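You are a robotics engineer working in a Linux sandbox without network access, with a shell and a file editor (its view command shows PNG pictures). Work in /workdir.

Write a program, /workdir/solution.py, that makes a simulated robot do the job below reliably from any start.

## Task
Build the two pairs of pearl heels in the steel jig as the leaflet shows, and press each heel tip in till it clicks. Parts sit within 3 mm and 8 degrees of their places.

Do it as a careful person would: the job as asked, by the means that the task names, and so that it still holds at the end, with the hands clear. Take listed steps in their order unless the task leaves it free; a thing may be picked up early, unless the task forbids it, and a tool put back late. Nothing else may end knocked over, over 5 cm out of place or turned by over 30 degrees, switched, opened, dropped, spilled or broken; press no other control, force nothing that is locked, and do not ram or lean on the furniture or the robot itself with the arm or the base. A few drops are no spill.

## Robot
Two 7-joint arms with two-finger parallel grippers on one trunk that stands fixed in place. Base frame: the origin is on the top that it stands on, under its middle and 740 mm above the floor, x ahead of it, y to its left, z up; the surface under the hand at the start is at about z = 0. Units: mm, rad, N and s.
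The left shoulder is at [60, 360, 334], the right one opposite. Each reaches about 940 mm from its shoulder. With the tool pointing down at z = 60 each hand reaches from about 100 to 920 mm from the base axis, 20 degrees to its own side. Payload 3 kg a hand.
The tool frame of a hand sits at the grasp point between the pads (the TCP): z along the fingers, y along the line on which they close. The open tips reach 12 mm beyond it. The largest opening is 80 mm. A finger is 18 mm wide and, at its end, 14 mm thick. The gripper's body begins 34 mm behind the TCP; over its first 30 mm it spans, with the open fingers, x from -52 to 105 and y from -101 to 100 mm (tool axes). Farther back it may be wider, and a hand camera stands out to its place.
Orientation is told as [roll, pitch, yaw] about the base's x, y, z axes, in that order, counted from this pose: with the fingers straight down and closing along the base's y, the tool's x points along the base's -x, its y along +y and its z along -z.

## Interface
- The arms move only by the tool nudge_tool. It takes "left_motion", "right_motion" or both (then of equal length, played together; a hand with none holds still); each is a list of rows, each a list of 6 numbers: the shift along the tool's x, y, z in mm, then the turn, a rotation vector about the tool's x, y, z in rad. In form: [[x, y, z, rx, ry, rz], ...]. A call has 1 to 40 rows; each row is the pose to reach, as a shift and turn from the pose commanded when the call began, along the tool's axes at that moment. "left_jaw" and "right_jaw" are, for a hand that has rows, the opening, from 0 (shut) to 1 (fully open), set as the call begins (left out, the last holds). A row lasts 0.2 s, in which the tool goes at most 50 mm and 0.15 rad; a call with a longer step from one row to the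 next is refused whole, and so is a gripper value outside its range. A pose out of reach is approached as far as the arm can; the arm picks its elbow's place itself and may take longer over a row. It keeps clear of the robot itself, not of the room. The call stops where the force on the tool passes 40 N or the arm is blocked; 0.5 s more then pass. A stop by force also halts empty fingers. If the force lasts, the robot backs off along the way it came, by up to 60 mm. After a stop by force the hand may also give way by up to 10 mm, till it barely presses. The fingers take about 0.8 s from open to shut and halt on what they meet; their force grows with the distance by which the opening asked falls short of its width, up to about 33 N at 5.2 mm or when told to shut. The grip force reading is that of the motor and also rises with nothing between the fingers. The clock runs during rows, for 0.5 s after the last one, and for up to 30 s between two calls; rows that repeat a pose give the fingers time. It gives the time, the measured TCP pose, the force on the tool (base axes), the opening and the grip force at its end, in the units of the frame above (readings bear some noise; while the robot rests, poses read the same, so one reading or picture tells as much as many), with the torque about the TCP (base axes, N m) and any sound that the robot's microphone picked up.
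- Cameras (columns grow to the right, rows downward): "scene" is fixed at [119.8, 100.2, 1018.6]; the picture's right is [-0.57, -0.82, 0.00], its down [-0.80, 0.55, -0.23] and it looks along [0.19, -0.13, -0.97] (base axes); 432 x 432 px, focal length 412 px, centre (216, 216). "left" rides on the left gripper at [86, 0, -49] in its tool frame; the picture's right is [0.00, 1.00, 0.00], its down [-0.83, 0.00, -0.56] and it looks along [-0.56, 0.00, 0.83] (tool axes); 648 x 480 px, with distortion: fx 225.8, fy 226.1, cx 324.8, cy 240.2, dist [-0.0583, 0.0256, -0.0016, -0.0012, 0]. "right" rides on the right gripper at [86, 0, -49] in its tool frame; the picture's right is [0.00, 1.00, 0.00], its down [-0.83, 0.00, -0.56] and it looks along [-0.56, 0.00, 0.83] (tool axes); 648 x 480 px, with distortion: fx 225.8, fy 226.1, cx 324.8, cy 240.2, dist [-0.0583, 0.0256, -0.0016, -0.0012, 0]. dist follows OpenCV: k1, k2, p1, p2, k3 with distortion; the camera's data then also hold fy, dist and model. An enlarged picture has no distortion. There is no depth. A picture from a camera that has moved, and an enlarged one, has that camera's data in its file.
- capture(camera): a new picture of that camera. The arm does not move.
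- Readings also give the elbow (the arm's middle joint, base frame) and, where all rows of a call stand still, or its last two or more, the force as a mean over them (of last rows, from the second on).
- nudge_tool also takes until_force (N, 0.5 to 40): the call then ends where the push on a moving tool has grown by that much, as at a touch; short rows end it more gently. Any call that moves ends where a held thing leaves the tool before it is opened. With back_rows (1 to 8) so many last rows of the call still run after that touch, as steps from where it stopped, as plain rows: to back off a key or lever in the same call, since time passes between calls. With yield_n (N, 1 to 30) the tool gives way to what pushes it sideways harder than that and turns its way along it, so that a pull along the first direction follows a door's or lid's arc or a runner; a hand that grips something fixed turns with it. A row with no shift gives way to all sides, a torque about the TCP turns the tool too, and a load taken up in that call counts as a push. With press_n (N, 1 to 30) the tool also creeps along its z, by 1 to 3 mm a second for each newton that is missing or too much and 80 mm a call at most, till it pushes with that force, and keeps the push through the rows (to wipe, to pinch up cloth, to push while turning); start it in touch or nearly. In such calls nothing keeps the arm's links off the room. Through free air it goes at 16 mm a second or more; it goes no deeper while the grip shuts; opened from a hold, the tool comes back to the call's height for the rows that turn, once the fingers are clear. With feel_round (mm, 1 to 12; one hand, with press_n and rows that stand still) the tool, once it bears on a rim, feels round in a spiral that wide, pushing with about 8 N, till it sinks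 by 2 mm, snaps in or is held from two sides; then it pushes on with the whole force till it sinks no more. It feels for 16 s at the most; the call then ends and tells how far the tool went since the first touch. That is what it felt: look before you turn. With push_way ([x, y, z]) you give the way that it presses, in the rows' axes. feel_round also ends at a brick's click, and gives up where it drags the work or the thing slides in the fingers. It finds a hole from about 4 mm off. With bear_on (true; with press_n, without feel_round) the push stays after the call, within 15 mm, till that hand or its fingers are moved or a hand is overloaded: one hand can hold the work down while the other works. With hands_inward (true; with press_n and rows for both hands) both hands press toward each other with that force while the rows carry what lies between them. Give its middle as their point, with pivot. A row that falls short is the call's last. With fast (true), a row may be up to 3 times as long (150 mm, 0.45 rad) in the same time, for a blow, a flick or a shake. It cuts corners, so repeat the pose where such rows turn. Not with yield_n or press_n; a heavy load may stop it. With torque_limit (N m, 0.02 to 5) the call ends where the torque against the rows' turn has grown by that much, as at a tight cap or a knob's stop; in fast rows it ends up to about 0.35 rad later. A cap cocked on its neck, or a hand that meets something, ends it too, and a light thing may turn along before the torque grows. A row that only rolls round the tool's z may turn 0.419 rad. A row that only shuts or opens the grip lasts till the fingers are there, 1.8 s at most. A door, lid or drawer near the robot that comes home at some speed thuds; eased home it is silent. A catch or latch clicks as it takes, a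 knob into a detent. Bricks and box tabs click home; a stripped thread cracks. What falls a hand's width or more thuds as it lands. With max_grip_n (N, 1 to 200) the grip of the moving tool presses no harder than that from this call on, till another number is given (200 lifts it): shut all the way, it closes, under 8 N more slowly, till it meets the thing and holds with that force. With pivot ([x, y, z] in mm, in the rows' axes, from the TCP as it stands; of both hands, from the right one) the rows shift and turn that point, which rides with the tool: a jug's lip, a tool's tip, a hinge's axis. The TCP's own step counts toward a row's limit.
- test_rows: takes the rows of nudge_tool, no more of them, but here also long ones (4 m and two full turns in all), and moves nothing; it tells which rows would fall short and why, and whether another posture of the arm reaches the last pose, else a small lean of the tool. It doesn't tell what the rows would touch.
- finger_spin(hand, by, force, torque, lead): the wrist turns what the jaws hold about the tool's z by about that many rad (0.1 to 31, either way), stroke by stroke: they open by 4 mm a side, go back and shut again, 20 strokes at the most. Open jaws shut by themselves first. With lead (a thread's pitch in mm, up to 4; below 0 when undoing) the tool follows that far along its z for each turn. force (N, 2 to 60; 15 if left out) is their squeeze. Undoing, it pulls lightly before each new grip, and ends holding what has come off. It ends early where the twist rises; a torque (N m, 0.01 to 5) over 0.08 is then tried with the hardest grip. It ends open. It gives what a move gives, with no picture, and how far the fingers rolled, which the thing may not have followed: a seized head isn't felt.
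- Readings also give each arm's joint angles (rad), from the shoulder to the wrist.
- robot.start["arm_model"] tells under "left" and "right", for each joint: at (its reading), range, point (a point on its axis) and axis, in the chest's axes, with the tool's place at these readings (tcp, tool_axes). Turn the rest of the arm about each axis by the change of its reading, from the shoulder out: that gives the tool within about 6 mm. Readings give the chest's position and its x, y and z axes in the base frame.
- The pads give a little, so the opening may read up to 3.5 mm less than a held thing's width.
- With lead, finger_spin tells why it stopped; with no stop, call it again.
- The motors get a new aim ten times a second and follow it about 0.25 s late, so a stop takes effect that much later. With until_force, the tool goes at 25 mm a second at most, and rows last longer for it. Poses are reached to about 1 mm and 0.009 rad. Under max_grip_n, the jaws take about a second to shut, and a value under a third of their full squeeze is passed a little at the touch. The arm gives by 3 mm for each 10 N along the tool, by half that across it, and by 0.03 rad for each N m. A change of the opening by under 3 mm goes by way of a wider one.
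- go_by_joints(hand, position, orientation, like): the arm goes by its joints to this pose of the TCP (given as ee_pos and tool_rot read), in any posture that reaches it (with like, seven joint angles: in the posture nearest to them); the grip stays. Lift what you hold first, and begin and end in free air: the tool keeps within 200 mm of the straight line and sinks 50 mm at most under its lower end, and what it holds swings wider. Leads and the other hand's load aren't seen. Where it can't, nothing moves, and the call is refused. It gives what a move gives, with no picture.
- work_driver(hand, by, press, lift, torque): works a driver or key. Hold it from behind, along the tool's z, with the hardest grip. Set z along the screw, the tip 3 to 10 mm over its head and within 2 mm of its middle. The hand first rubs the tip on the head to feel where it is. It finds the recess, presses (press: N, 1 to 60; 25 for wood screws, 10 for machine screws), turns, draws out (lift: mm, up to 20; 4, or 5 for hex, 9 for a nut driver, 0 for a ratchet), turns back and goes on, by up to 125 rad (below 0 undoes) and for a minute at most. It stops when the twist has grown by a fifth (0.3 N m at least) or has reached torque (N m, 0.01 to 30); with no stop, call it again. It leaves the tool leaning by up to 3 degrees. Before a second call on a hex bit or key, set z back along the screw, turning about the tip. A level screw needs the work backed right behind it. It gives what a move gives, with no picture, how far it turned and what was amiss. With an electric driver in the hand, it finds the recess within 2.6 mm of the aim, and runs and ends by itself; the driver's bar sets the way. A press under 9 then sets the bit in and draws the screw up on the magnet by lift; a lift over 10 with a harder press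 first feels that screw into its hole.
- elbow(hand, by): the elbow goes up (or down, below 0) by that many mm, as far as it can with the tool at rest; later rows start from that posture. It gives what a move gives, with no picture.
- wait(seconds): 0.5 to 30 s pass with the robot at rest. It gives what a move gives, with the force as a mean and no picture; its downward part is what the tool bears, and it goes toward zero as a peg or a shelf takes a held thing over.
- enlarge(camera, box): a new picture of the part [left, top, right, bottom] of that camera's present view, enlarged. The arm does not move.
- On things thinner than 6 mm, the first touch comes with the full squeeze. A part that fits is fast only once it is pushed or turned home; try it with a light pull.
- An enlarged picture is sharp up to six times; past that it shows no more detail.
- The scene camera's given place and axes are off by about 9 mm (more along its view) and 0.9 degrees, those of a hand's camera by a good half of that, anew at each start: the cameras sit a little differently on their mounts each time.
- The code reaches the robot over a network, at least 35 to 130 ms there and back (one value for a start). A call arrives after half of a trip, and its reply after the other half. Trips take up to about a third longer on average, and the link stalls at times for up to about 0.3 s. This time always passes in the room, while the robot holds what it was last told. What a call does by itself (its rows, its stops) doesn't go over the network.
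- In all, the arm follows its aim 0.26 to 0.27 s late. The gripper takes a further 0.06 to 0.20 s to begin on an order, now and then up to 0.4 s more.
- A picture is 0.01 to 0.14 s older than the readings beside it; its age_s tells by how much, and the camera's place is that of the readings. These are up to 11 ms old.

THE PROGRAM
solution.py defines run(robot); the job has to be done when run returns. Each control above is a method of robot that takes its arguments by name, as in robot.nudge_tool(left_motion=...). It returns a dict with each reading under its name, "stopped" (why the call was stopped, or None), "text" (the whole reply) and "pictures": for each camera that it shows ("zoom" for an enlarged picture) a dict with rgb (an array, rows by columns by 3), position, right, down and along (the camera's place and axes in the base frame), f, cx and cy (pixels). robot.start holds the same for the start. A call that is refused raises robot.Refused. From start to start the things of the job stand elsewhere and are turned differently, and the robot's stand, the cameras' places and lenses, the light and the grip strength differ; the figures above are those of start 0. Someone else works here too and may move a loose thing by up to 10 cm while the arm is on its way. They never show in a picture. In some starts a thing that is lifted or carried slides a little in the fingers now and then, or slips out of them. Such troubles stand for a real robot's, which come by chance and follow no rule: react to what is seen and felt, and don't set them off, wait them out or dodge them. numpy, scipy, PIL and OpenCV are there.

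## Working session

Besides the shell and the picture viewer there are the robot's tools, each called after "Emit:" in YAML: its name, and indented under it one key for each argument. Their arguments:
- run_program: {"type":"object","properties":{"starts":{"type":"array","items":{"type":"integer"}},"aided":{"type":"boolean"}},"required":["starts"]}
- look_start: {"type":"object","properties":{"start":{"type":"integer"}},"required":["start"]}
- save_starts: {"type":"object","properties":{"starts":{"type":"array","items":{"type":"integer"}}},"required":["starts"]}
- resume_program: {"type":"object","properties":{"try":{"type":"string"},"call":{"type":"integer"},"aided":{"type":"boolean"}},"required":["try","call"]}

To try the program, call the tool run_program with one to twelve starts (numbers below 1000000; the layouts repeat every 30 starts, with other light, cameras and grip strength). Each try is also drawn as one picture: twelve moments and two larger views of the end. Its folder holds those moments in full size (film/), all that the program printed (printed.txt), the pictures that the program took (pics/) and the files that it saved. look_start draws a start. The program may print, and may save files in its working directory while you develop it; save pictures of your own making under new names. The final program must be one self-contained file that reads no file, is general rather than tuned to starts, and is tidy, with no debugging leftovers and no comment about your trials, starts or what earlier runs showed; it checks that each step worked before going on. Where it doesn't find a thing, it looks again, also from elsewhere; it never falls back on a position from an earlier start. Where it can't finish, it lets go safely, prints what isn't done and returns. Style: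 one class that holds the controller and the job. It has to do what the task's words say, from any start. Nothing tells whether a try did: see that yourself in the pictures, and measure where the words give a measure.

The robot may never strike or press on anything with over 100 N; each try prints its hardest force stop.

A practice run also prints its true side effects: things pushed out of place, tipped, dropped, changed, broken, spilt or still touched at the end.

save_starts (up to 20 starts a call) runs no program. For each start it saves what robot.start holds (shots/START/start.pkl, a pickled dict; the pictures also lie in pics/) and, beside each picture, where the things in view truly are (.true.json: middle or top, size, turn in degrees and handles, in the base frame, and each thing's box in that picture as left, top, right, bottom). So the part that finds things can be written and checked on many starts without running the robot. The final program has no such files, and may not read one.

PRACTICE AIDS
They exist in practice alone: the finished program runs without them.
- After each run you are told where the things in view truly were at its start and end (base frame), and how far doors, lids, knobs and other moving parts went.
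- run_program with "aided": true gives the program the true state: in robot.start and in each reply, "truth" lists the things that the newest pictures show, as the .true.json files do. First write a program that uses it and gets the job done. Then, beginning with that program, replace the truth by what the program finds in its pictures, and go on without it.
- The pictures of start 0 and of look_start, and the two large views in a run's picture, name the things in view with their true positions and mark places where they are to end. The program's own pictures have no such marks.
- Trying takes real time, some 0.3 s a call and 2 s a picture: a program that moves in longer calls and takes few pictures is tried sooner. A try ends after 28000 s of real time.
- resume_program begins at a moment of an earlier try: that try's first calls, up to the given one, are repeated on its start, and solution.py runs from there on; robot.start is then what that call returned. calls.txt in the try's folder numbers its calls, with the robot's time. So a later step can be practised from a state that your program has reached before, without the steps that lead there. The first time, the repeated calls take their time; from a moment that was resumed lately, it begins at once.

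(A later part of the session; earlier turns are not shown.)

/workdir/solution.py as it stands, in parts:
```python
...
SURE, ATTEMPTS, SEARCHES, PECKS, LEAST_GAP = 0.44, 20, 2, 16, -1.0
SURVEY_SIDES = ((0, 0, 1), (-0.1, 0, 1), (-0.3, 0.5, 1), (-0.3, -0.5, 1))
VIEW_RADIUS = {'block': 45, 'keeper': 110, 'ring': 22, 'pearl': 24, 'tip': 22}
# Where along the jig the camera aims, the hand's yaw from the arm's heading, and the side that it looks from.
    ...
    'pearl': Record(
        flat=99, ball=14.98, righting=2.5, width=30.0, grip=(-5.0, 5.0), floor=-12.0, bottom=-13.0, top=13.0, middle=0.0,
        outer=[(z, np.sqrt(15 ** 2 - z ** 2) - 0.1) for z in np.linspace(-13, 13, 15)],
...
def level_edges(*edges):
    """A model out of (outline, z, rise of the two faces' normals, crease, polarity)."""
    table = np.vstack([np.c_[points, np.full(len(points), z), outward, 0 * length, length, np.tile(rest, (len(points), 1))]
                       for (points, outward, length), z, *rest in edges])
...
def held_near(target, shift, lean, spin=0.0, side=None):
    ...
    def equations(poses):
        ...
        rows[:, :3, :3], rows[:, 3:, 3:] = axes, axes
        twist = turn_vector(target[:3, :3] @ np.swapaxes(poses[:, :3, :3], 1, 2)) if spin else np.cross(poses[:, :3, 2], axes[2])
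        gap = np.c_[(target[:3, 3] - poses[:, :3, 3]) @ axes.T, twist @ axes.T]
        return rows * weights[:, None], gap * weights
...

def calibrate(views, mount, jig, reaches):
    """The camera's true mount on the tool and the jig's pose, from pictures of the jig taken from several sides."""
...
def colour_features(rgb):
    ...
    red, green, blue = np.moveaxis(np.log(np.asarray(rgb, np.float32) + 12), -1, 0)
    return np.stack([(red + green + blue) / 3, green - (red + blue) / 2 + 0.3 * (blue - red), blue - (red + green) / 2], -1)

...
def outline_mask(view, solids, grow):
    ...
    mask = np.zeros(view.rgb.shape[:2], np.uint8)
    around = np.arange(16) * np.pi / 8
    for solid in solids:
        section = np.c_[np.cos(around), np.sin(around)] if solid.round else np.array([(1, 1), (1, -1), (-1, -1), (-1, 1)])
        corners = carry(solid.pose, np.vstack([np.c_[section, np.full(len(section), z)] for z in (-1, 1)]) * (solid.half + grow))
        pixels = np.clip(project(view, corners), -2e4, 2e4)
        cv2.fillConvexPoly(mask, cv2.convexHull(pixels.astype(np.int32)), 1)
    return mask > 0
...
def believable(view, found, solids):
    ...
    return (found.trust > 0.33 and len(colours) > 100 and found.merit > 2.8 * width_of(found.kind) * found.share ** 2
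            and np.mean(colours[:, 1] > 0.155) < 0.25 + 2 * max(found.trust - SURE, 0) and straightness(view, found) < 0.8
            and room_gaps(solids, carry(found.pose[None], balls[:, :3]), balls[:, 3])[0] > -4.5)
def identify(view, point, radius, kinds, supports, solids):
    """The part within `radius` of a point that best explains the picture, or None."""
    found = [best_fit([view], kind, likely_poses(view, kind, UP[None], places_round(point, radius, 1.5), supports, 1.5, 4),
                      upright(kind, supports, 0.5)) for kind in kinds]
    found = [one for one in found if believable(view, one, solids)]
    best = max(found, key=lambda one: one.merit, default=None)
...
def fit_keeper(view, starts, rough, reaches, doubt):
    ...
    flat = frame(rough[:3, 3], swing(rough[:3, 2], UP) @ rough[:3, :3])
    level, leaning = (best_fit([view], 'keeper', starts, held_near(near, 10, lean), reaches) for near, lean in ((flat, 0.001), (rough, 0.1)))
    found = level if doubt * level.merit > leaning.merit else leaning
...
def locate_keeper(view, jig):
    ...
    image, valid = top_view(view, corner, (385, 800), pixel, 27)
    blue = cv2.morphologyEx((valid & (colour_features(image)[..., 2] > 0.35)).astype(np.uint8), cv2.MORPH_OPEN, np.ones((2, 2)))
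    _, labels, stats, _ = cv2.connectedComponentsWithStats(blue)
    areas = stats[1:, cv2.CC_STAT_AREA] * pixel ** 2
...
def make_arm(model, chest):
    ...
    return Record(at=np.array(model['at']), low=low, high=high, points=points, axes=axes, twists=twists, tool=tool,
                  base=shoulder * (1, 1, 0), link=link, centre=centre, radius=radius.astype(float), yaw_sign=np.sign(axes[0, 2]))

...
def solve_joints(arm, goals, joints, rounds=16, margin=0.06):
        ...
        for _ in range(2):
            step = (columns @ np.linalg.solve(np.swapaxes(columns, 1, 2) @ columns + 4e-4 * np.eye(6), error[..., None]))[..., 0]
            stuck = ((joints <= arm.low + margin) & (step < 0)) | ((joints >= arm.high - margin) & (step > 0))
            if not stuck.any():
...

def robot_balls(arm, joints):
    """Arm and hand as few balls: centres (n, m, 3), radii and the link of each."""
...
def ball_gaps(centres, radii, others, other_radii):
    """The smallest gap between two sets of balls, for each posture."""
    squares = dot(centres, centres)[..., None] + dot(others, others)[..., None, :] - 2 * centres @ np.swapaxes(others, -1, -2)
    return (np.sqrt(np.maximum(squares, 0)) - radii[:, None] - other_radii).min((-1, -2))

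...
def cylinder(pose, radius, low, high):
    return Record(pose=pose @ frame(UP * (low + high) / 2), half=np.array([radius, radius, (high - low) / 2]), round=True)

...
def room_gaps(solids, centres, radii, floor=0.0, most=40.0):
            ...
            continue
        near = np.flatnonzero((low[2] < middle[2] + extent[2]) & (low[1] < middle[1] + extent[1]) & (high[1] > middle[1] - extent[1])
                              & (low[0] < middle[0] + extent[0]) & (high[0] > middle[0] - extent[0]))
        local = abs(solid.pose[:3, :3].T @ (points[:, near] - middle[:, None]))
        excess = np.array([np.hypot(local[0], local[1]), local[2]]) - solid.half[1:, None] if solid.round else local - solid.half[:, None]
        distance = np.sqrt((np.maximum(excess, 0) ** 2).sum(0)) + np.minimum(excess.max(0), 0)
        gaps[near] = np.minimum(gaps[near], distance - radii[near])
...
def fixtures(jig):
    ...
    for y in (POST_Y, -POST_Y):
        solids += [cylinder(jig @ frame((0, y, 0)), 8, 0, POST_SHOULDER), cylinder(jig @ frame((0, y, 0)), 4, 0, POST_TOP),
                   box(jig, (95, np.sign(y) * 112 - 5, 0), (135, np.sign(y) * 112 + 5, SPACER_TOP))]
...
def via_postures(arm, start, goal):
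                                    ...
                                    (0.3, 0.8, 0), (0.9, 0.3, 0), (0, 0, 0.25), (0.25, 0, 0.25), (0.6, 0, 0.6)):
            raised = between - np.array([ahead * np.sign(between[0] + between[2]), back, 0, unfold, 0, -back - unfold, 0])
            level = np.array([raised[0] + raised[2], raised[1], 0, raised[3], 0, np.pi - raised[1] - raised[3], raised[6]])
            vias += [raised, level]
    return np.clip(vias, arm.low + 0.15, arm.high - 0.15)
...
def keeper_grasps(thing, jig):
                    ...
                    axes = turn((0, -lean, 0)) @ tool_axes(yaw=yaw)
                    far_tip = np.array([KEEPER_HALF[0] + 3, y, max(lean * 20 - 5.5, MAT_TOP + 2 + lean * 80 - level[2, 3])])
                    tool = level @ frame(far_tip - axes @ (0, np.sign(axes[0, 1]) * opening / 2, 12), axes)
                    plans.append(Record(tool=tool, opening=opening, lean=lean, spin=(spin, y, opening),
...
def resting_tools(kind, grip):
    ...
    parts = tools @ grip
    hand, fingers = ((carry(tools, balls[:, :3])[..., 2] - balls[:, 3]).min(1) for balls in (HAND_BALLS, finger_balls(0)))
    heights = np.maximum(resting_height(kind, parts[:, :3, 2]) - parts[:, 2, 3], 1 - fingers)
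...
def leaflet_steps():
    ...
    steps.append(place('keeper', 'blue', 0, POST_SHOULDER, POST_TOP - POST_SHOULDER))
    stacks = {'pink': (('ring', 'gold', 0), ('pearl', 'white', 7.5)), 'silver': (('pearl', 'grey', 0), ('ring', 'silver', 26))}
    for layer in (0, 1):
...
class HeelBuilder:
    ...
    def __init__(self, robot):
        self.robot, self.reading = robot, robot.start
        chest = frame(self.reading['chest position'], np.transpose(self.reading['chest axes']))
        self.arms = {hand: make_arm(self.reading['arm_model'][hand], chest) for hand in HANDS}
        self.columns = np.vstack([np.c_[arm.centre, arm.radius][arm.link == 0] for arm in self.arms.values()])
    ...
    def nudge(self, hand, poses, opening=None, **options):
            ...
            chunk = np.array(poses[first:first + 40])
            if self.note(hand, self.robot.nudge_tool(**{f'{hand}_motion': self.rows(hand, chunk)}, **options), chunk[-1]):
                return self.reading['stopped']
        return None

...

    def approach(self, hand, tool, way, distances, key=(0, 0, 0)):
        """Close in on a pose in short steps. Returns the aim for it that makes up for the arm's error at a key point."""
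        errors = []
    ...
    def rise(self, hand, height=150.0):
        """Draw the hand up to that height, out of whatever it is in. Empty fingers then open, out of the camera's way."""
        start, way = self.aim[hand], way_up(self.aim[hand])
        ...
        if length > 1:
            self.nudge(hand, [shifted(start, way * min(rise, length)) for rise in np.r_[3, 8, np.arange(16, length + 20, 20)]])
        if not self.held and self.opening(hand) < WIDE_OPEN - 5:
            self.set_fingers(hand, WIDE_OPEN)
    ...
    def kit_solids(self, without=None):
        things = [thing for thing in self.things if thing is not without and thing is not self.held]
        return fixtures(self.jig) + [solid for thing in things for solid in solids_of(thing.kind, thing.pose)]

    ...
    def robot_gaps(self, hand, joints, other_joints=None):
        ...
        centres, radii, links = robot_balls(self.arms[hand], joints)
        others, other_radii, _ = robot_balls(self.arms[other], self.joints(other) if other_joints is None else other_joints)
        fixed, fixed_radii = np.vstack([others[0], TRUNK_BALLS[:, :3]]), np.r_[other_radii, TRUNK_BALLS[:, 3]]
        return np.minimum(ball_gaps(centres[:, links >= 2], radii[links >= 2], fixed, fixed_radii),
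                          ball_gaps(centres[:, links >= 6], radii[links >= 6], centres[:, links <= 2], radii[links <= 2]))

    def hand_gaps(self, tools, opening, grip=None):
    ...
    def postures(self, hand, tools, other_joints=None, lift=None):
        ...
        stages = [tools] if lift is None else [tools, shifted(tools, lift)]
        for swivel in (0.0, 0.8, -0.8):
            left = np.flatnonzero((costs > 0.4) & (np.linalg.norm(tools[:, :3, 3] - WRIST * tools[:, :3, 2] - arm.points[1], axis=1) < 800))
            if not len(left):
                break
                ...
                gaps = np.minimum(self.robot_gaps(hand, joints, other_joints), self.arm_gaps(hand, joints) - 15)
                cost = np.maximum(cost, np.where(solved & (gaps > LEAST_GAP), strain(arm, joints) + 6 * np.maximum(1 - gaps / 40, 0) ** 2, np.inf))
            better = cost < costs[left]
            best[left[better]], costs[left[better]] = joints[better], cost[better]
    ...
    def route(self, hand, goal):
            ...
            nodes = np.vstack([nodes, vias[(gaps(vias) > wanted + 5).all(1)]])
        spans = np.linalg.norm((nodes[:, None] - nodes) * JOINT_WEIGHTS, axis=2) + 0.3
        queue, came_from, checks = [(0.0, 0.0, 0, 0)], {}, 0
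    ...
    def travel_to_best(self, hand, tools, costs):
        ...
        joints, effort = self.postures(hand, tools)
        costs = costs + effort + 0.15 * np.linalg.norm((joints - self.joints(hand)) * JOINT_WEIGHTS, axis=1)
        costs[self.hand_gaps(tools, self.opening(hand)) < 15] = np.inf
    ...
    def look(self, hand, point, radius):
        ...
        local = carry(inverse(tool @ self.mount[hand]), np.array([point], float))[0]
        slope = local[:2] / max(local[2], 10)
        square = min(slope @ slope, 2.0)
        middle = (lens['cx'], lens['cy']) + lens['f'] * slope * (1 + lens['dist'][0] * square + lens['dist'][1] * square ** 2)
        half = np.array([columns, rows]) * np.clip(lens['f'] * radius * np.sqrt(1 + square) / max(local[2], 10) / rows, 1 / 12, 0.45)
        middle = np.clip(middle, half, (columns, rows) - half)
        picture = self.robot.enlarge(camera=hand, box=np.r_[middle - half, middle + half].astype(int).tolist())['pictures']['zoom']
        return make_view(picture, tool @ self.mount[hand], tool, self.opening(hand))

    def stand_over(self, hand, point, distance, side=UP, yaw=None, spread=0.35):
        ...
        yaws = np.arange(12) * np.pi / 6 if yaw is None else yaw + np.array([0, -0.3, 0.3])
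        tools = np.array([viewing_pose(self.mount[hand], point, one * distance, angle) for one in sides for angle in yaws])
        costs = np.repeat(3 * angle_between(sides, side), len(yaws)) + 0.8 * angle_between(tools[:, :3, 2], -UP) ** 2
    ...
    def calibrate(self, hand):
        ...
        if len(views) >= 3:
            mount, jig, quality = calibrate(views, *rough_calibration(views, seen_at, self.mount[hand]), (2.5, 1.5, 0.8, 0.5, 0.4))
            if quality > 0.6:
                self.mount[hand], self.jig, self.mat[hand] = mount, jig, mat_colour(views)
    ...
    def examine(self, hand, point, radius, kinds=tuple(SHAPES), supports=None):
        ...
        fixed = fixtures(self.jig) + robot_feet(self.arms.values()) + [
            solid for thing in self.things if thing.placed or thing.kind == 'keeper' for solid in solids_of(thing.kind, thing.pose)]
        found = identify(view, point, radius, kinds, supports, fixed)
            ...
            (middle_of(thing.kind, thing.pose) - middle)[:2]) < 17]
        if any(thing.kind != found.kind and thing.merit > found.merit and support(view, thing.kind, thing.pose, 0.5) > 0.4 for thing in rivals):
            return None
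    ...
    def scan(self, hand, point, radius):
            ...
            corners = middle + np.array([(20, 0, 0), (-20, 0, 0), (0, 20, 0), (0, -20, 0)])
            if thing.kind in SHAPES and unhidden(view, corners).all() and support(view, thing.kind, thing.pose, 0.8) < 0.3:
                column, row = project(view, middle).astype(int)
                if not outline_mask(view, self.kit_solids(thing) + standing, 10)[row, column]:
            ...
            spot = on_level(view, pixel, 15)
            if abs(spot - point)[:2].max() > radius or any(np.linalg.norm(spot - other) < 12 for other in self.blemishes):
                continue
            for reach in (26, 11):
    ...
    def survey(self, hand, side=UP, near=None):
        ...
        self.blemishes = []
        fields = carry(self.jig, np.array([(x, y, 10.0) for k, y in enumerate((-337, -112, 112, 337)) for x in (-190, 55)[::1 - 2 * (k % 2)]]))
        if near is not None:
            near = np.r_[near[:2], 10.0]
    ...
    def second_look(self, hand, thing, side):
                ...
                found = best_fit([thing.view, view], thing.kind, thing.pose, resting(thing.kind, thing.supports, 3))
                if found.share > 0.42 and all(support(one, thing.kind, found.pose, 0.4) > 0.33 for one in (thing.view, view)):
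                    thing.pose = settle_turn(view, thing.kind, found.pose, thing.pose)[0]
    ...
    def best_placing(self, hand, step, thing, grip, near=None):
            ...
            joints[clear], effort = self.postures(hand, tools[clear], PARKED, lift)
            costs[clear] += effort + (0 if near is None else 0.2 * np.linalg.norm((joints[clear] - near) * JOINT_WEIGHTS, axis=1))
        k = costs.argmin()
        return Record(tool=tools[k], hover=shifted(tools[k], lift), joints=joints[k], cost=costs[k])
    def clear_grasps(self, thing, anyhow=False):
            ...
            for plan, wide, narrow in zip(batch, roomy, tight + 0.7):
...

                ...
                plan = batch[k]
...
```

```bash
cd /workdir; cp solution.py w/before_wrap.py; cat > w/p.py <<'EOF'
import glob
def brk(prefix, needle, at, indent=None):
    """break the (single) overlong line containing needle before `at`, aligning to the innermost open bracket"""
    f = glob.glob(f'/workdir/src/{prefix}*.py')[0]
    L = open(f).read().split('\n')
    ks = [k for k, l in enumerate(L) if needle in l and len(l) > 120]
    assert len(ks) == 1, (prefix, needle, ks)
    k = ks[0]; l = L[k]
    assert l.count(at) == 1, (l, at)
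    i = l.index(at)
    stack = []
    q = None
    for j, c in enumerate(l[:i]):
        if q:
            if c == q: q = None
        elif c in '\'"': q = c
        elif c in '([{': stack.append(j)
        elif c in ')]}' and stack: stack.pop()
    lead = len(l) - len(l.lstrip())
    if indent is not None: col = lead + indent
    elif stack: col = stack[-1] + 1
    else: col = lead
    L[k:k + 1] = [l[:i].rstrip(), ' ' * col + l[i:]]
    open(f, 'w').write('\n'.join(L))
from ed import sub
brk('00', 'flat=99, ball=14.98', 'bottom=-13.0')
brk('25', 'table = np.vstack', 'np.tile(rest')
sub('25', """        twist = turn_vector(target[:3, :3] @ np.swapaxes(poses[:, :3, :3], 1, 2)) if spin else np.cross(poses[:, :3, 2], axes[2])
""", """        twist = (turn_vector(target[:3, :3] @ np.swapaxes(poses[:, :3, :3], 1, 2)) if spin
                 else np.cross(poses[:, :3, 2], axes[2]))
""")
brk('25', 'return np.stack([(red', 'blue - (red + green)')
sub('30', """        section = np.c_[np.cos(around), np.sin(around)] if solid.round else np.array([(1, 1), (1, -1), (-1, -1), (-1, 1)])
        corners = carry(solid.pose, np.vstack([np.c_[section, np.full(len(section), z)] for z in (-1, 1)]) * (solid.half + grow))
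        pixels = np.clip(project(view, corners), -2e4, 2e4)
""", """        section = circle if solid.round else square
        corners = np.vstack([np.c_[section, np.full(len(section), z)] for z in (-1, 1)]) * (solid.half + grow)
        pixels = np.clip(project(view, carry(solid.pose, corners)), -2e4, 2e4)
""")
sub('30', """    around = np.arange(16) * np.pi / 8
""", """    around = np.arange(16) * np.pi / 8
    circle, square = np.c_[np.cos(around), np.sin(around)], np.array([(1, 1), (1, -1), (-1, -1), (-1, 1)])
""")
brk('30', 'and np.mean(colours[:, 1] > 0.155)', 'and straightness')
sub('30', """    found = [best_fit([view], kind, likely_poses(view, kind, UP[None], places_round(point, radius, 1.5), supports, 1.5, 4),
                      upright(kind, supports, 0.5)) for kind in kinds]
""", """    places = places_round(point, radius, 1.5)
    found = [best_fit([view], kind, likely_poses(view, kind, UP[None], places, supports, 1.5, 4),
                      upright(kind, supports, 0.5)) for kind in kinds]
""")
brk('30', 'level, leaning = (best_fit', 'for near, lean')
sub('30', """    blue = cv2.morphologyEx((valid & (colour_features(image)[..., 2] > 0.35)).astype(np.uint8), cv2.MORPH_OPEN, np.ones((2, 2)))
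""", """    blue = (valid & (colour_features(image)[..., 2] > 0.35)).astype(np.uint8)
    blue = cv2.morphologyEx(blue, cv2.MORPH_OPEN, np.ones((2, 2)))
""")
brk('40', 'base=shoulder * (1, 1, 0), link=link', 'yaw_sign=')
sub('40', """            step = (columns @ np.linalg.solve(np.swapaxes(columns, 1, 2) @ columns + 4e-4 * np.eye(6), error[..., None]))[..., 0]
""", """            damped = np.swapaxes(columns, 1, 2) @ columns + 4e-4 * np.eye(6)
            step = (columns @ np.linalg.solve(damped, error[..., None]))[..., 0]
""")
sub('40', """    squares = dot(centres, centres)[..., None] + dot(others, others)[..., None, :] - 2 * centres @ np.swapaxes(others, -1, -2)
""", """    squares = (dot(centres, centres)[..., None] + dot(others, others)[..., None, :]
               - 2 * centres @ np.swapaxes(others, -1, -2))
""")
brk('40', 'return Record(pose=pose @ frame(UP * (low + high) / 2)', 'round=True')
sub('40', """        near = np.flatnonzero((low[2] < middle[2] + extent[2]) & (low[1] < middle[1] + extent[1]) & (high[1] > middle[1] - extent[1])
""", """        near = np.flatnonzero((low[2] < middle[2] + extent[2])
                              & (low[1] < middle[1] + extent[1]) & (high[1] > middle[1] - extent[1])
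""")
sub('40', """        excess = np.array([np.hypot(local[0], local[1]), local[2]]) - solid.half[1:, None] if solid.round else local - solid.half[:, None]
""", """        excess = (np.array([np.hypot(local[0], local[1]), local[2]]) - solid.half[1:, None] if solid.round
                  else local - solid.half[:, None])
""")
brk('40', 'solids += [cylinder(jig @ frame((0, y, 0)), 8', 'cylinder(jig @ frame((0, y, 0)), 4')
sub('40', """            raised = between - np.array([ahead * np.sign(between[0] + between[2]), back, 0, unfold, 0, -back - unfold, 0])
            level = np.array([raised[0] + raised[2], raised[1], 0, raised[3], 0, np.pi - raised[1] - raised[3], raised[6]])
""", """            raised = between - (ahead * np.sign(between[0] + between[2]), back, 0, unfold, 0, -back - unfold, 0)
            level = (raised[0] + raised[2], raised[1], 0, raised[3], 0, np.pi - raised[1] - raised[3], raised[6])
""")
sub('45', """                    far_tip = np.array([KEEPER_HALF[0] + 3, y, max(lean * 20 - 5.5, MAT_TOP + 2 + lean * 80 - level[2, 3])])
""", """                    height = max(lean * 20 - 5.5, MAT_TOP + 2 + lean * 80 - level[2, 3])
                    far_tip = np.array([KEEPER_HALF[0] + 3, y, height])
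""")
brk('45', 'hand, fingers = ((carry', 'for balls in')
brk('45', "stacks = {'pink'", "'silver': ((")
sub('50', """            if self.note(hand, self.robot.nudge_tool(**{f'{hand}_motion': self.rows(hand, chunk)}, **options), chunk[-1]):
                return self.reading['stopped']
""", """            reading = self.robot.nudge_tool(**{f'{hand}_motion': self.rows(hand, chunk)}, **options)
            if self.note(hand, reading, chunk[-1]):
                return reading['stopped']
""")
sub('50', '''"""Close in on a pose in short steps. Returns the aim for it that makes up for the arm's error at a key point."""''',
 '''"""Close in on a pose in short steps. Returns the aim that makes up for the arm's error at a key point."""''')
sub('50', '''"""Draw the hand up to that height, out of whatever it is in. Empty fingers then open, out of the camera's way."""''',
 '''"""Draw the hand up to that height, out of whatever it is in. Empty fingers then open, to clear the view."""''')
sub('50', """            self.nudge(hand, [shifted(start, way * min(rise, length)) for rise in np.r_[3, 8, np.arange(16, length + 20, 20)]])
""", """            rises = np.minimum(np.r_[3, 8, np.arange(16, length + 20, 20)], length)
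            self.nudge(hand, [shifted(start, way * rise) for rise in rises])
""")
sub('50', """        others, other_radii, _ = robot_balls(self.arms[other], self.joints(other) if other_joints is None else other_joints)
""", """        other_joints = self.joints(other) if other_joints is None else other_joints
        others, other_radii, _ = robot_balls(self.arms[other], other_joints)
""")
sub('50', """        return np.minimum(ball_gaps(centres[:, links >= 2], radii[links >= 2], fixed, fixed_radii),
                          ball_gaps(centres[:, links >= 6], radii[links >= 6], centres[:, links <= 2], radii[links <= 2]))
""", """        moving, outer, inner = links >= 2, links >= 6, links <= 2
        return np.minimum(ball_gaps(centres[:, moving], radii[moving], fixed, fixed_radii),
                          ball_gaps(centres[:, outer], radii[outer], centres[:, inner], radii[inner]))
""")
sub('50', """        for swivel in (0.0, 0.8, -0.8):
            left = np.flatnonzero((costs > 0.4) & (np.linalg.norm(tools[:, :3, 3] - WRIST * tools[:, :3, 2] - arm.points[1], axis=1) < 800))
""", """        in_reach = np.linalg.norm(tools[:, :3, 3] - WRIST * tools[:, :3, 2] - arm.points[1], axis=1) < 800
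        for swivel in (0.0, 0.8, -0.8):
            left = np.flatnonzero((costs > 0.4) & in_reach)
""")
sub('50', """                cost = np.maximum(cost, np.where(solved & (gaps > LEAST_GAP), strain(arm, joints) + 6 * np.maximum(1 - gaps / 40, 0) ** 2, np.inf))
""", """                effort = strain(arm, joints) + 6 * np.maximum(1 - gaps / 40, 0) ** 2
                cost = np.maximum(cost, np.where(solved & (gaps > LEAST_GAP), effort, np.inf))
""")
sub('50', """        slope = local[:2] / max(local[2], 10)
        square = min(slope @ slope, 2.0)
        middle = (lens['cx'], lens['cy']) + lens['f'] * slope * (1 + lens['dist'][0] * square + lens['dist'][1] * square ** 2)
        half = np.array([columns, rows]) * np.clip(lens['f'] * radius * np.sqrt(1 + square) / max(local[2], 10) / rows, 1 / 12, 0.45)
        middle = np.clip(middle, half, (columns, rows) - half)
        picture = self.robot.enlarge(camera=hand, box=np.r_[middle - half, middle + half].astype(int).tolist())['pictures']['zoom']
""", """        depth = max(local[2], 10)
        slope = local[:2] / depth
        square = min(slope @ slope, 2.0)
        distortion = 1 + lens['dist'][0] * square + lens['dist'][1] * square ** 2
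        middle = (lens['cx'], lens['cy']) + lens['f'] * slope * distortion
        size = np.array([columns, rows])
        half = size * np.clip(lens['f'] * radius * np.sqrt(1 + square) / depth / rows, 1 / 12, 0.45)
        middle = np.clip(middle, half, size - half)
        bounds = np.r_[middle - half, middle + half].astype(int).tolist()
        picture = self.robot.enlarge(camera=hand, box=bounds)['pictures']['zoom']
""")
brk('50', 'tools = np.array([viewing_pose', 'for one in sides')
sub('50', """            mount, jig, quality = calibrate(views, *rough_calibration(views, seen_at, self.mount[hand]), (2.5, 1.5, 0.8, 0.5, 0.4))
""", """            mount, jig = rough_calibration(views, seen_at, self.mount[hand])
            mount, jig, quality = fine_calibration(views, mount, jig, (2.5, 1.5, 0.8, 0.5, 0.4))
""")
sub('25', "def calibrate(views, mount, jig, reaches):", "def fine_calibration(views, mount, jig, reaches):")
brk('60', 'solid for thing in self.things if thing.placed', 'for solid in solids_of')
brk('60', 'if any(thing.kind != found.kind', 'and support(view')
sub('60', """            if thing.kind in SHAPES and unhidden(view, corners).all() and support(view, thing.kind, thing.pose, 0.8) < 0.3:
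""", """            in_sight = thing.kind in SHAPES and unhidden(view, corners).all()
            if in_sight and support(view, thing.kind, thing.pose, 0.8) < 0.3:
""")
sub('60', """            if abs(spot - point)[:2].max() > radius or any(np.linalg.norm(spot - other) < 12 for other in self.blemishes):
""", """            known_blemish = any(np.linalg.norm(spot - other) < 12 for other in self.blemishes)
            if known_blemish or abs(spot - point)[:2].max() > radius:
""")
sub('60', """        fields = carry(self.jig, np.array([(x, y, 10.0) for k, y in enumerate((-337, -112, 112, 337)) for x in (-190, 55)[::1 - 2 * (k % 2)]]))
""", """        fields = carry(self.jig, SURVEY_FIELDS)
""")
sub('00', """SURVEY_SIDES = """, """SURVEY_FIELDS = np.array([(-190, -337, 10), (55, -337, 10), (55, -112, 10), (-190, -112, 10),
                          (-190, 112, 10), (55, 112, 10), (55, 337, 10), (-190, 337, 10)], float)
SURVEY_SIDES = """)
brk('60', 'if found.share > 0.42 and all', 'for one in (thing.view')
sub('70', """            costs[clear] += effort + (0 if near is None else 0.2 * np.linalg.norm((joints[clear] - near) * JOINT_WEIGHTS, axis=1))
""", """            costs[clear] += effort + (0 if near is None else 0.2 * joint_distance(joints[clear], near))
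""")
sub('70', """                plan.cost, plan.opening = plan.cost + min(wide, narrow), width_of(thing.kind) + (14 if wide <= narrow else 6)
                if np.isfinite(plan.cost):
                    best[plan.lean, plan.spin] = min(best.get((plan.lean, plan.spin), plan), plan, key=lambda one: one.cost)
            waiting = [plan for plan in waiting if plan.cost + 0.2 < getattr(best.get((plan.lean, plan.spin)), 'cost', np.inf)]
""", """                plan.cost += min(wide, narrow)
                plan.opening = width_of(thing.kind) + (14 if wide <= narrow else 6)
                if plan.cost < best.get((plan.lean, plan.spin), NO_PLAN).cost:
                    best[plan.lean, plan.spin] = plan
            waiting = [plan for plan in waiting if plan.cost + 0.2 < best.get((plan.lean, plan.spin), NO_PLAN).cost]
""")
sub('00', """VIEW_RADIUS = """, """NO_PLAN = Record(cost=np.inf)
VIEW_RADIUS = """)
sub('70', "        best, placing_costs = Record(cost=np.inf), {}", "        best, placing_costs = NO_PLAN, {}")
sub('70', "        best = Record(cost=np.inf)\n", "        best = NO_PLAN\n")
sub('70', """effort + 0.2 * np.linalg.norm((joints - self.joints(hand)) * JOINT_WEIGHTS, axis=1)
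""", """effort + 0.2 * joint_distance(joints, self.joints(hand))
""")
sub('50', "0.15 * np.linalg.norm((joints - self.joints(hand)) * JOINT_WEIGHTS, axis=1)", "0.15 * joint_distance(joints, self.joints(hand))")
sub('50', "np.linalg.norm((nodes[:, None] - nodes) * JOINT_WEIGHTS, axis=2) + 0.3", "joint_distance(nodes[:, None], nodes) + 0.3")
sub('40', """def robot_balls(arm, joints):""", """def joint_distance(joints, others):
    return np.linalg.norm((joints - others) * JOINT_WEIGHTS, axis=-1)


def robot_balls(arm, joints):""")
sub('70', """                    placing_costs[key] = self.best_placing(hand, step, thing, inverse(plan.tool) @ thing.pose).cost if step else 0
""", """                    grip = inverse(plan.tool) @ thing.pose
                    placing_costs[key] = self.best_placing(hand, step, thing, grip).cost if step else 0
""")
sub('70', """                    best = Record(hand=hand, thing=thing, tool=plan.tool, hover=shifted(plan.tool, way_up(plan.tool) * HOVER),
                                  opening=plan.opening, joints=joints[k], cost=costs[k] + placing_costs[key])
""", """                    best = Record(hand=hand, thing=thing, tool=plan.tool, opening=plan.opening, joints=joints[k],
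                                  hover=shifted(plan.tool, way_up(plan.tool) * HOVER),
                                  cost=costs[k] + placing_costs[key])
""")
brk('70', 'reach = max(np.linalg.norm(pose', 'for pose in [thing.pose]')
sub('70', """        costs = np.maximum(80 - room, 0) / 12 + np.linalg.norm(spots - self.tool(self.hand)[:3, 3], axis=1) / 400 + (abs(grid[:, 0]) + reach) / 200
""", """        journey = np.linalg.norm(spots - self.tool(self.hand)[:3, 3], axis=1)
        costs = np.maximum(80 - room, 0) / 12 + journey / 400 + (abs(grid[:, 0]) + reach) / 200
""")
brk('70', 'gaps = [room_gaps(self.kit_solids(thing), track', 'for k in (0, 2)')
sub('70', """        tools = fingertip_poses(np.r_[middle[:2], thing.pose[2, 3] + resting_height(thing.kind, -thing.pose[None, :3, 2])[0]])
""", """        top = thing.pose[2, 3] + resting_height(thing.kind, -thing.pose[None, :3, 2])[0]
        tools = fingertip_poses(np.r_[middle[:2], top])
""")
sub('70', """            costs = self.crowding(tools, UP, WIDE_OPEN, thing) + self.crowding(ends, UP, WIDE_OPEN, thing) + max(35 - room[way], 0) / 3
""", """            costs = sum(self.crowding(one, UP, WIDE_OPEN, thing) for one in (tools, ends)) + max(35 - room[way], 0) / 3
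""")
sub('70', """            down = (-UP @ self.aim[hand][:3, :3]).tolist()
            self.nudge(hand, [self.aim[hand]] * 4 + list(line_of_poses(self.aim[hand], shifted(self.aim[hand], plan.shift), 2)),
                       press_n=4, push_way=down)
            self.aim[hand] = self.tool(hand)
""", """            start = self.aim[hand]
            self.bear_down(hand, [start] * 4 + list(line_of_poses(start, shifted(start, plan.shift), 2)), 4)
""")
sub('80', """            self.nudge(hand, [self.aim[hand]] * 2, press_n=6, feel_round=2, push_way=(-UP @ self.aim[hand][:3, :3]).tolist())
            self.aim[hand] = self.tool(hand)
""", """            self.bear_down(hand, [self.aim[hand]] * 2, 6, feel_round=2)
""")
sub('50', """    def approach(self, hand, tool""", '''    def bear_down(self, hand, poses, force, **options):
        """Run the tool through the poses while it pushes downward with that force."""
        self.nudge(hand, poses, press_n=force, push_way=(-UP @ self.aim[hand][:3, :3]).tolist(), **options)
        self.aim[hand] = self.tool(hand)

    def approach(self, hand, tool''')
sub('70', """        tools = keeper.pose @ frame(UP * max(9, MAT_TOP + 14 - keeper.pose[2, 3])) @ spins(2) @ frame(rotation=TOOL_DOWN)
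""", """        height = max(9, MAT_TOP + 14 - keeper.pose[2, 3])
        tools = keeper.pose @ frame(UP * height) @ spins(2) @ frame(rotation=TOOL_DOWN)
""")
sub('70', """        gap = (keeper.pose - goal)[:3]
        if abs(gap[:, 3] / (30, 20, 2)).max() > 1 or angle_between(keeper.pose[:3, 2], UP) > 0.03 or abs(keeper.pose[:3, 1] @ goal[:3, 0]) > 0.02:
""", """        far = abs((keeper.pose - goal)[:3, 3] / (30, 20, 2)).max() > 1
        if far or angle_between(keeper.pose[:3, 2], UP) > 0.03 or abs(keeper.pose[:3, 1] @ goal[:3, 0]) > 0.02:
""")
sub('70', """            self.glide(hand, shifted(self.aim[hand], (goal - self.tool(hand) @ grip)[:3, 3] * (1, 1, 0)), 3, until_force=15)
""", """            rest = (goal - self.tool(hand) @ grip)[:3, 3] * (1, 1, 0)
            self.glide(hand, shifted(self.aim[hand], rest), 3, until_force=15)
""")
sub('70', """        self.use(min(self.mat, key=lambda hand: abs(np.linalg.norm(self.jig[:3, 3] - self.arms[hand].base) - 450) - 100 * (hand == self.hand)))
""", """        reach = {hand: np.linalg.norm(self.jig[:3, 3] - self.arms[hand].base) for hand in self.mat}
        self.use(min(reach, key=lambda hand: abs(reach[hand] - 450) - 100 * (hand == self.hand)))
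""")
sub('70', """            in_the_way = [thing for thing in self.loose() if thing.kind in SHAPES
                          and room_gaps(solids_of(thing.kind, thing.pose), carry(goal[None], balls[:, :3]), balls[:, 3])[0] < 1]
""", """            centres = carry(goal[None], balls[:, :3])
            in_the_way = [thing for thing in self.loose() if thing.kind in SHAPES
                          and room_gaps(solids_of(thing.kind, thing.pose), centres, balls[:, 3])[0] < 1]
""")
sub('80', """        view = self.look(hand, self.jig[:3, 3] + self.jig[:3, 1] * step.y + UP * (POCKET_RIM if kind == 'jig' else 60), 75)
""", """        view = self.look(hand, carry(self.jig, np.array([(0, step.y, POCKET_RIM if kind == 'jig' else 60)]))[0], 75)
""")
sub('80', '''"""Lower the held thing into its seat, trying lightly round about where it meets the rim. Tells whether it is in."""''',
 '''"""Lower the held thing into its seat, trying lightly round where it meets the rim. Tells whether it is in."""''')
sub('80', """        return (share > 0.38 and not hides_lean(view.pose[:3, 3], step.kind, target) and np.linalg.norm(shift[:2]) < 2.8 and -2.8 < shift[2] < (8 if step.kind == 'tip' else 2.5)
""", """        return (share > 0.38 and not hides_lean(view.pose[:3, 3], step.kind, target)
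                and np.linalg.norm(shift[:2]) < 2.8 and -2.8 < shift[2] < (8 if step.kind == 'tip' else 2.5)
""")
sub('80', """        for side in ((-0.7, 0.2, 1), (-0.2, -0.6, 1)):
            distance = 280 if step.kind == 'keeper' else 170
            seen = seen or (self.stand_over(hand, middle_of(step.kind, target), distance, side) and self.seen_in_place(hand, step))
""", """        middle, distance = middle_of(step.kind, target), 280 if step.kind == 'keeper' else 170
        for side in ((-0.7, 0.2, 1), (-0.2, -0.6, 1)):
            seen = seen or (self.stand_over(hand, middle, distance, side) and self.seen_in_place(hand, step))
""")
brk('90', "print(f'Not done", "else 'Both pairs")
# a failed fit counts as a setback
sub('50', """        self.robot, self.reading = robot, robot.start
""", """        self.robot, self.reading = robot, robot.start
        self.troubles = (Setback, robot.Refused, ValueError)
""")
import re
f='/workdir/src/90_job.py'; s=open(f).read(); print(s.count('except (Setback, self.robot.Refused) as')); open(f,'w').write(s.replace('except (Setback, self.robot.Refused) as','except self.troubles as'))
EOF
cd w && python p.py; cd ..; ./mk.sh; awk 'length>120{print FILENAME":"FNR": "$0}' src/*.py
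cat > w/lint.py <<'EOF'
import ast,builtins,symtable,re
src=open('/workdir/solution.py').read(); T=ast.parse(src)
top={n.name for n in T.body if isinstance(n,(ast.FunctionDef,ast.ClassDef))}
for n in T.body:
    if isinstance(n,ast.Assign): top|={x.id for t in n.targets for x in ast.walk(t) if isinstance(x,ast.Name)}
    if isinstance(n,(ast.Import,ast.ImportFrom)): top|={(a.asname or a.name) for a in n.names}
loads={x.id for x in ast.walk(T) if isinstance(x,ast.Name) and isinstance(x.ctx,ast.Load)}
print('unused top', top-loads)
def walk(t):
    for s in t.get_symbols():
        if s.is_global() and s.is_referenced() and s.get_name() not in top and not hasattr(builtins,s.get_name()): print('undefined',t.get_name(),s.get_name())
    for c in t.get_children(): walk(c)
walk(symtable.symtable(src,'s','exec'))
for f in ast.walk(T):
    if isinstance(f,ast.FunctionDef):
        st={x.id for x in ast.walk(f) if isinstance(x,ast.Name) and isinstance(x.ctx,ast.Store)}|{a.arg for a in f.args.args}
        ld={x.id for x in ast.walk(f) if isinstance(x,ast.Name) and isinstance(x.ctx,ast.Load)}
        if st-ld-{'_','self'}: print('unused in',f.name,st-ld-{'_','self'})
C=[n for n in T.body if isinstance(n,ast.ClassDef) and n.name=='HeelBuilder'][0]
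attrs={x.attr for x in ast.walk(T) if isinstance(x,ast.Attribute) and isinstance(x.ctx,ast.Load)}
print('unused methods',[m.name for m in C.body if isinstance(m,ast.FunctionDef) and m.name not in attrs])
print('stored never loaded',{x.attr for x in ast.walk(T) if isinstance(x,ast.Attribute) and isinstance(x.ctx,ast.Store)}-attrs)
kw={k.arg for x in ast.walk(T) if isinstance(x,ast.Call) and getattr(x.func,'id','')=='Record' for k in x.keywords}
print('record fields never loaded',kw-attrs)
EOF
python w/lint.py
```

```text
3
2231 solution.py
unused top {'run'}
undefined top z
undefined top kind
undefined top shape
undefined top x
undefined top y
unused in hand_gaps {'grip'}
unused methods ['__init__']
stored never loaded set()
record fields never loaded {'owner'}
```

```bash
cd /workdir; grep -n "\.index\b" solution.py; grep -n "jig_model\|pockets" solution.py; cat > w/p.py <<'EOF'
from ed import sub
sub('50', "def hand_gaps(self, tools, opening, grip=None):", "def hand_gaps(self, tools, opening):")
sub('20', """    return Record(owner=owner, index=index, points=points, across=across, offset=offset, clarity=clarity,
                  length=length[index])
""", """    return Record(owner=owner, points=points, across=across, offset=offset, clarity=clarity, length=length[index])
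""")
sub('25', "def jig_model(pockets=POCKET_YS):", "def jig_model():")
sub('25', "    for y in pockets:", "    for y in POCKET_YS:")
EOF
cd w && python p.py; cd ..; ./mk.sh; python w/lint.py; grep -n "#" solution.py
```

```text
1663:            pose[:2, 3] = self.steps[POCKET_YS.index(step.y)].thing.pose[:2, 3]
2015:        block = shifted(self.steps[POCKET_YS.index(step.y)].thing.pose, error)
34:# The kit. The jig's frame lies on the table, under the middle of the row of pockets; y runs along the row.
412:def jig_model(pockets=POCKET_YS):
415:    for y in pockets:
435:MODELS.update(keeper=keeper_model(), jig=jig_model())
2230 solution.py
unused top {'run'}
undefined top z
undefined top kind
undefined top shape
undefined top x
undefined top y
unused methods ['__init__']
stored never loaded set()
record fields never loaded {'owner'}
30:# Where along the jig the camera aims, the hand's yaw from the arm's heading, and the side that it looks from.
34:# The kit. The jig's frame lies on the table, under the middle of the row of pockets; y runs along the row.
44:# Turned parts, with z along the axis. outer, bore: (z, radius). flat: how far from the axis the -x side is cut.
45:# rims: (radius, z, fillet, rise of the two faces' normals, shows as a crease, polarity).
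46:# flanks: (radius, z, rise of the normal, length). grip: the stretch of the axis that the pads take hold of.
47:# floor: the fingers stay above this z. righting: up to this lean of the grip, setting the part down rights it.
82:# ---------------------------------------------------------------- geometry
164:# ---------------------------------------------------------------- contour models
165:# A model maps eye positions (h, 3), given in the thing's frame, to its contour: points (h, n, 3),
166:# unit directions across the contour, a mask of those in sight, and for each point its polarity
167:# (+1 brighter along that direction, -1 darker, 0 either) and the length of contour it stands for.
244:# ---------------------------------------------------------------- fitting models to pictures
548:# ---------------------------------------------------------------- finding the parts
843:# ---------------------------------------------------------------- arm, hand and room
844:# The robot is modelled by balls (x, y, z, radius), the room by boxes and upright cylinders.
1110:# ---------------------------------------------------------------- grips and places
1253:    # ------------------------------------------------------------ readings and moves
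1327:    # ------------------------------------------------------------ postures and routes
1467:    # ------------------------------------------------------------ sight
1514:    # ------------------------------------------------------------ keeping track of the loose things
1656:    # ------------------------------------------------------------ picking up
1983:    # ------------------------------------------------------------ putting in place
2122:    # ------------------------------------------------------------ the job
```

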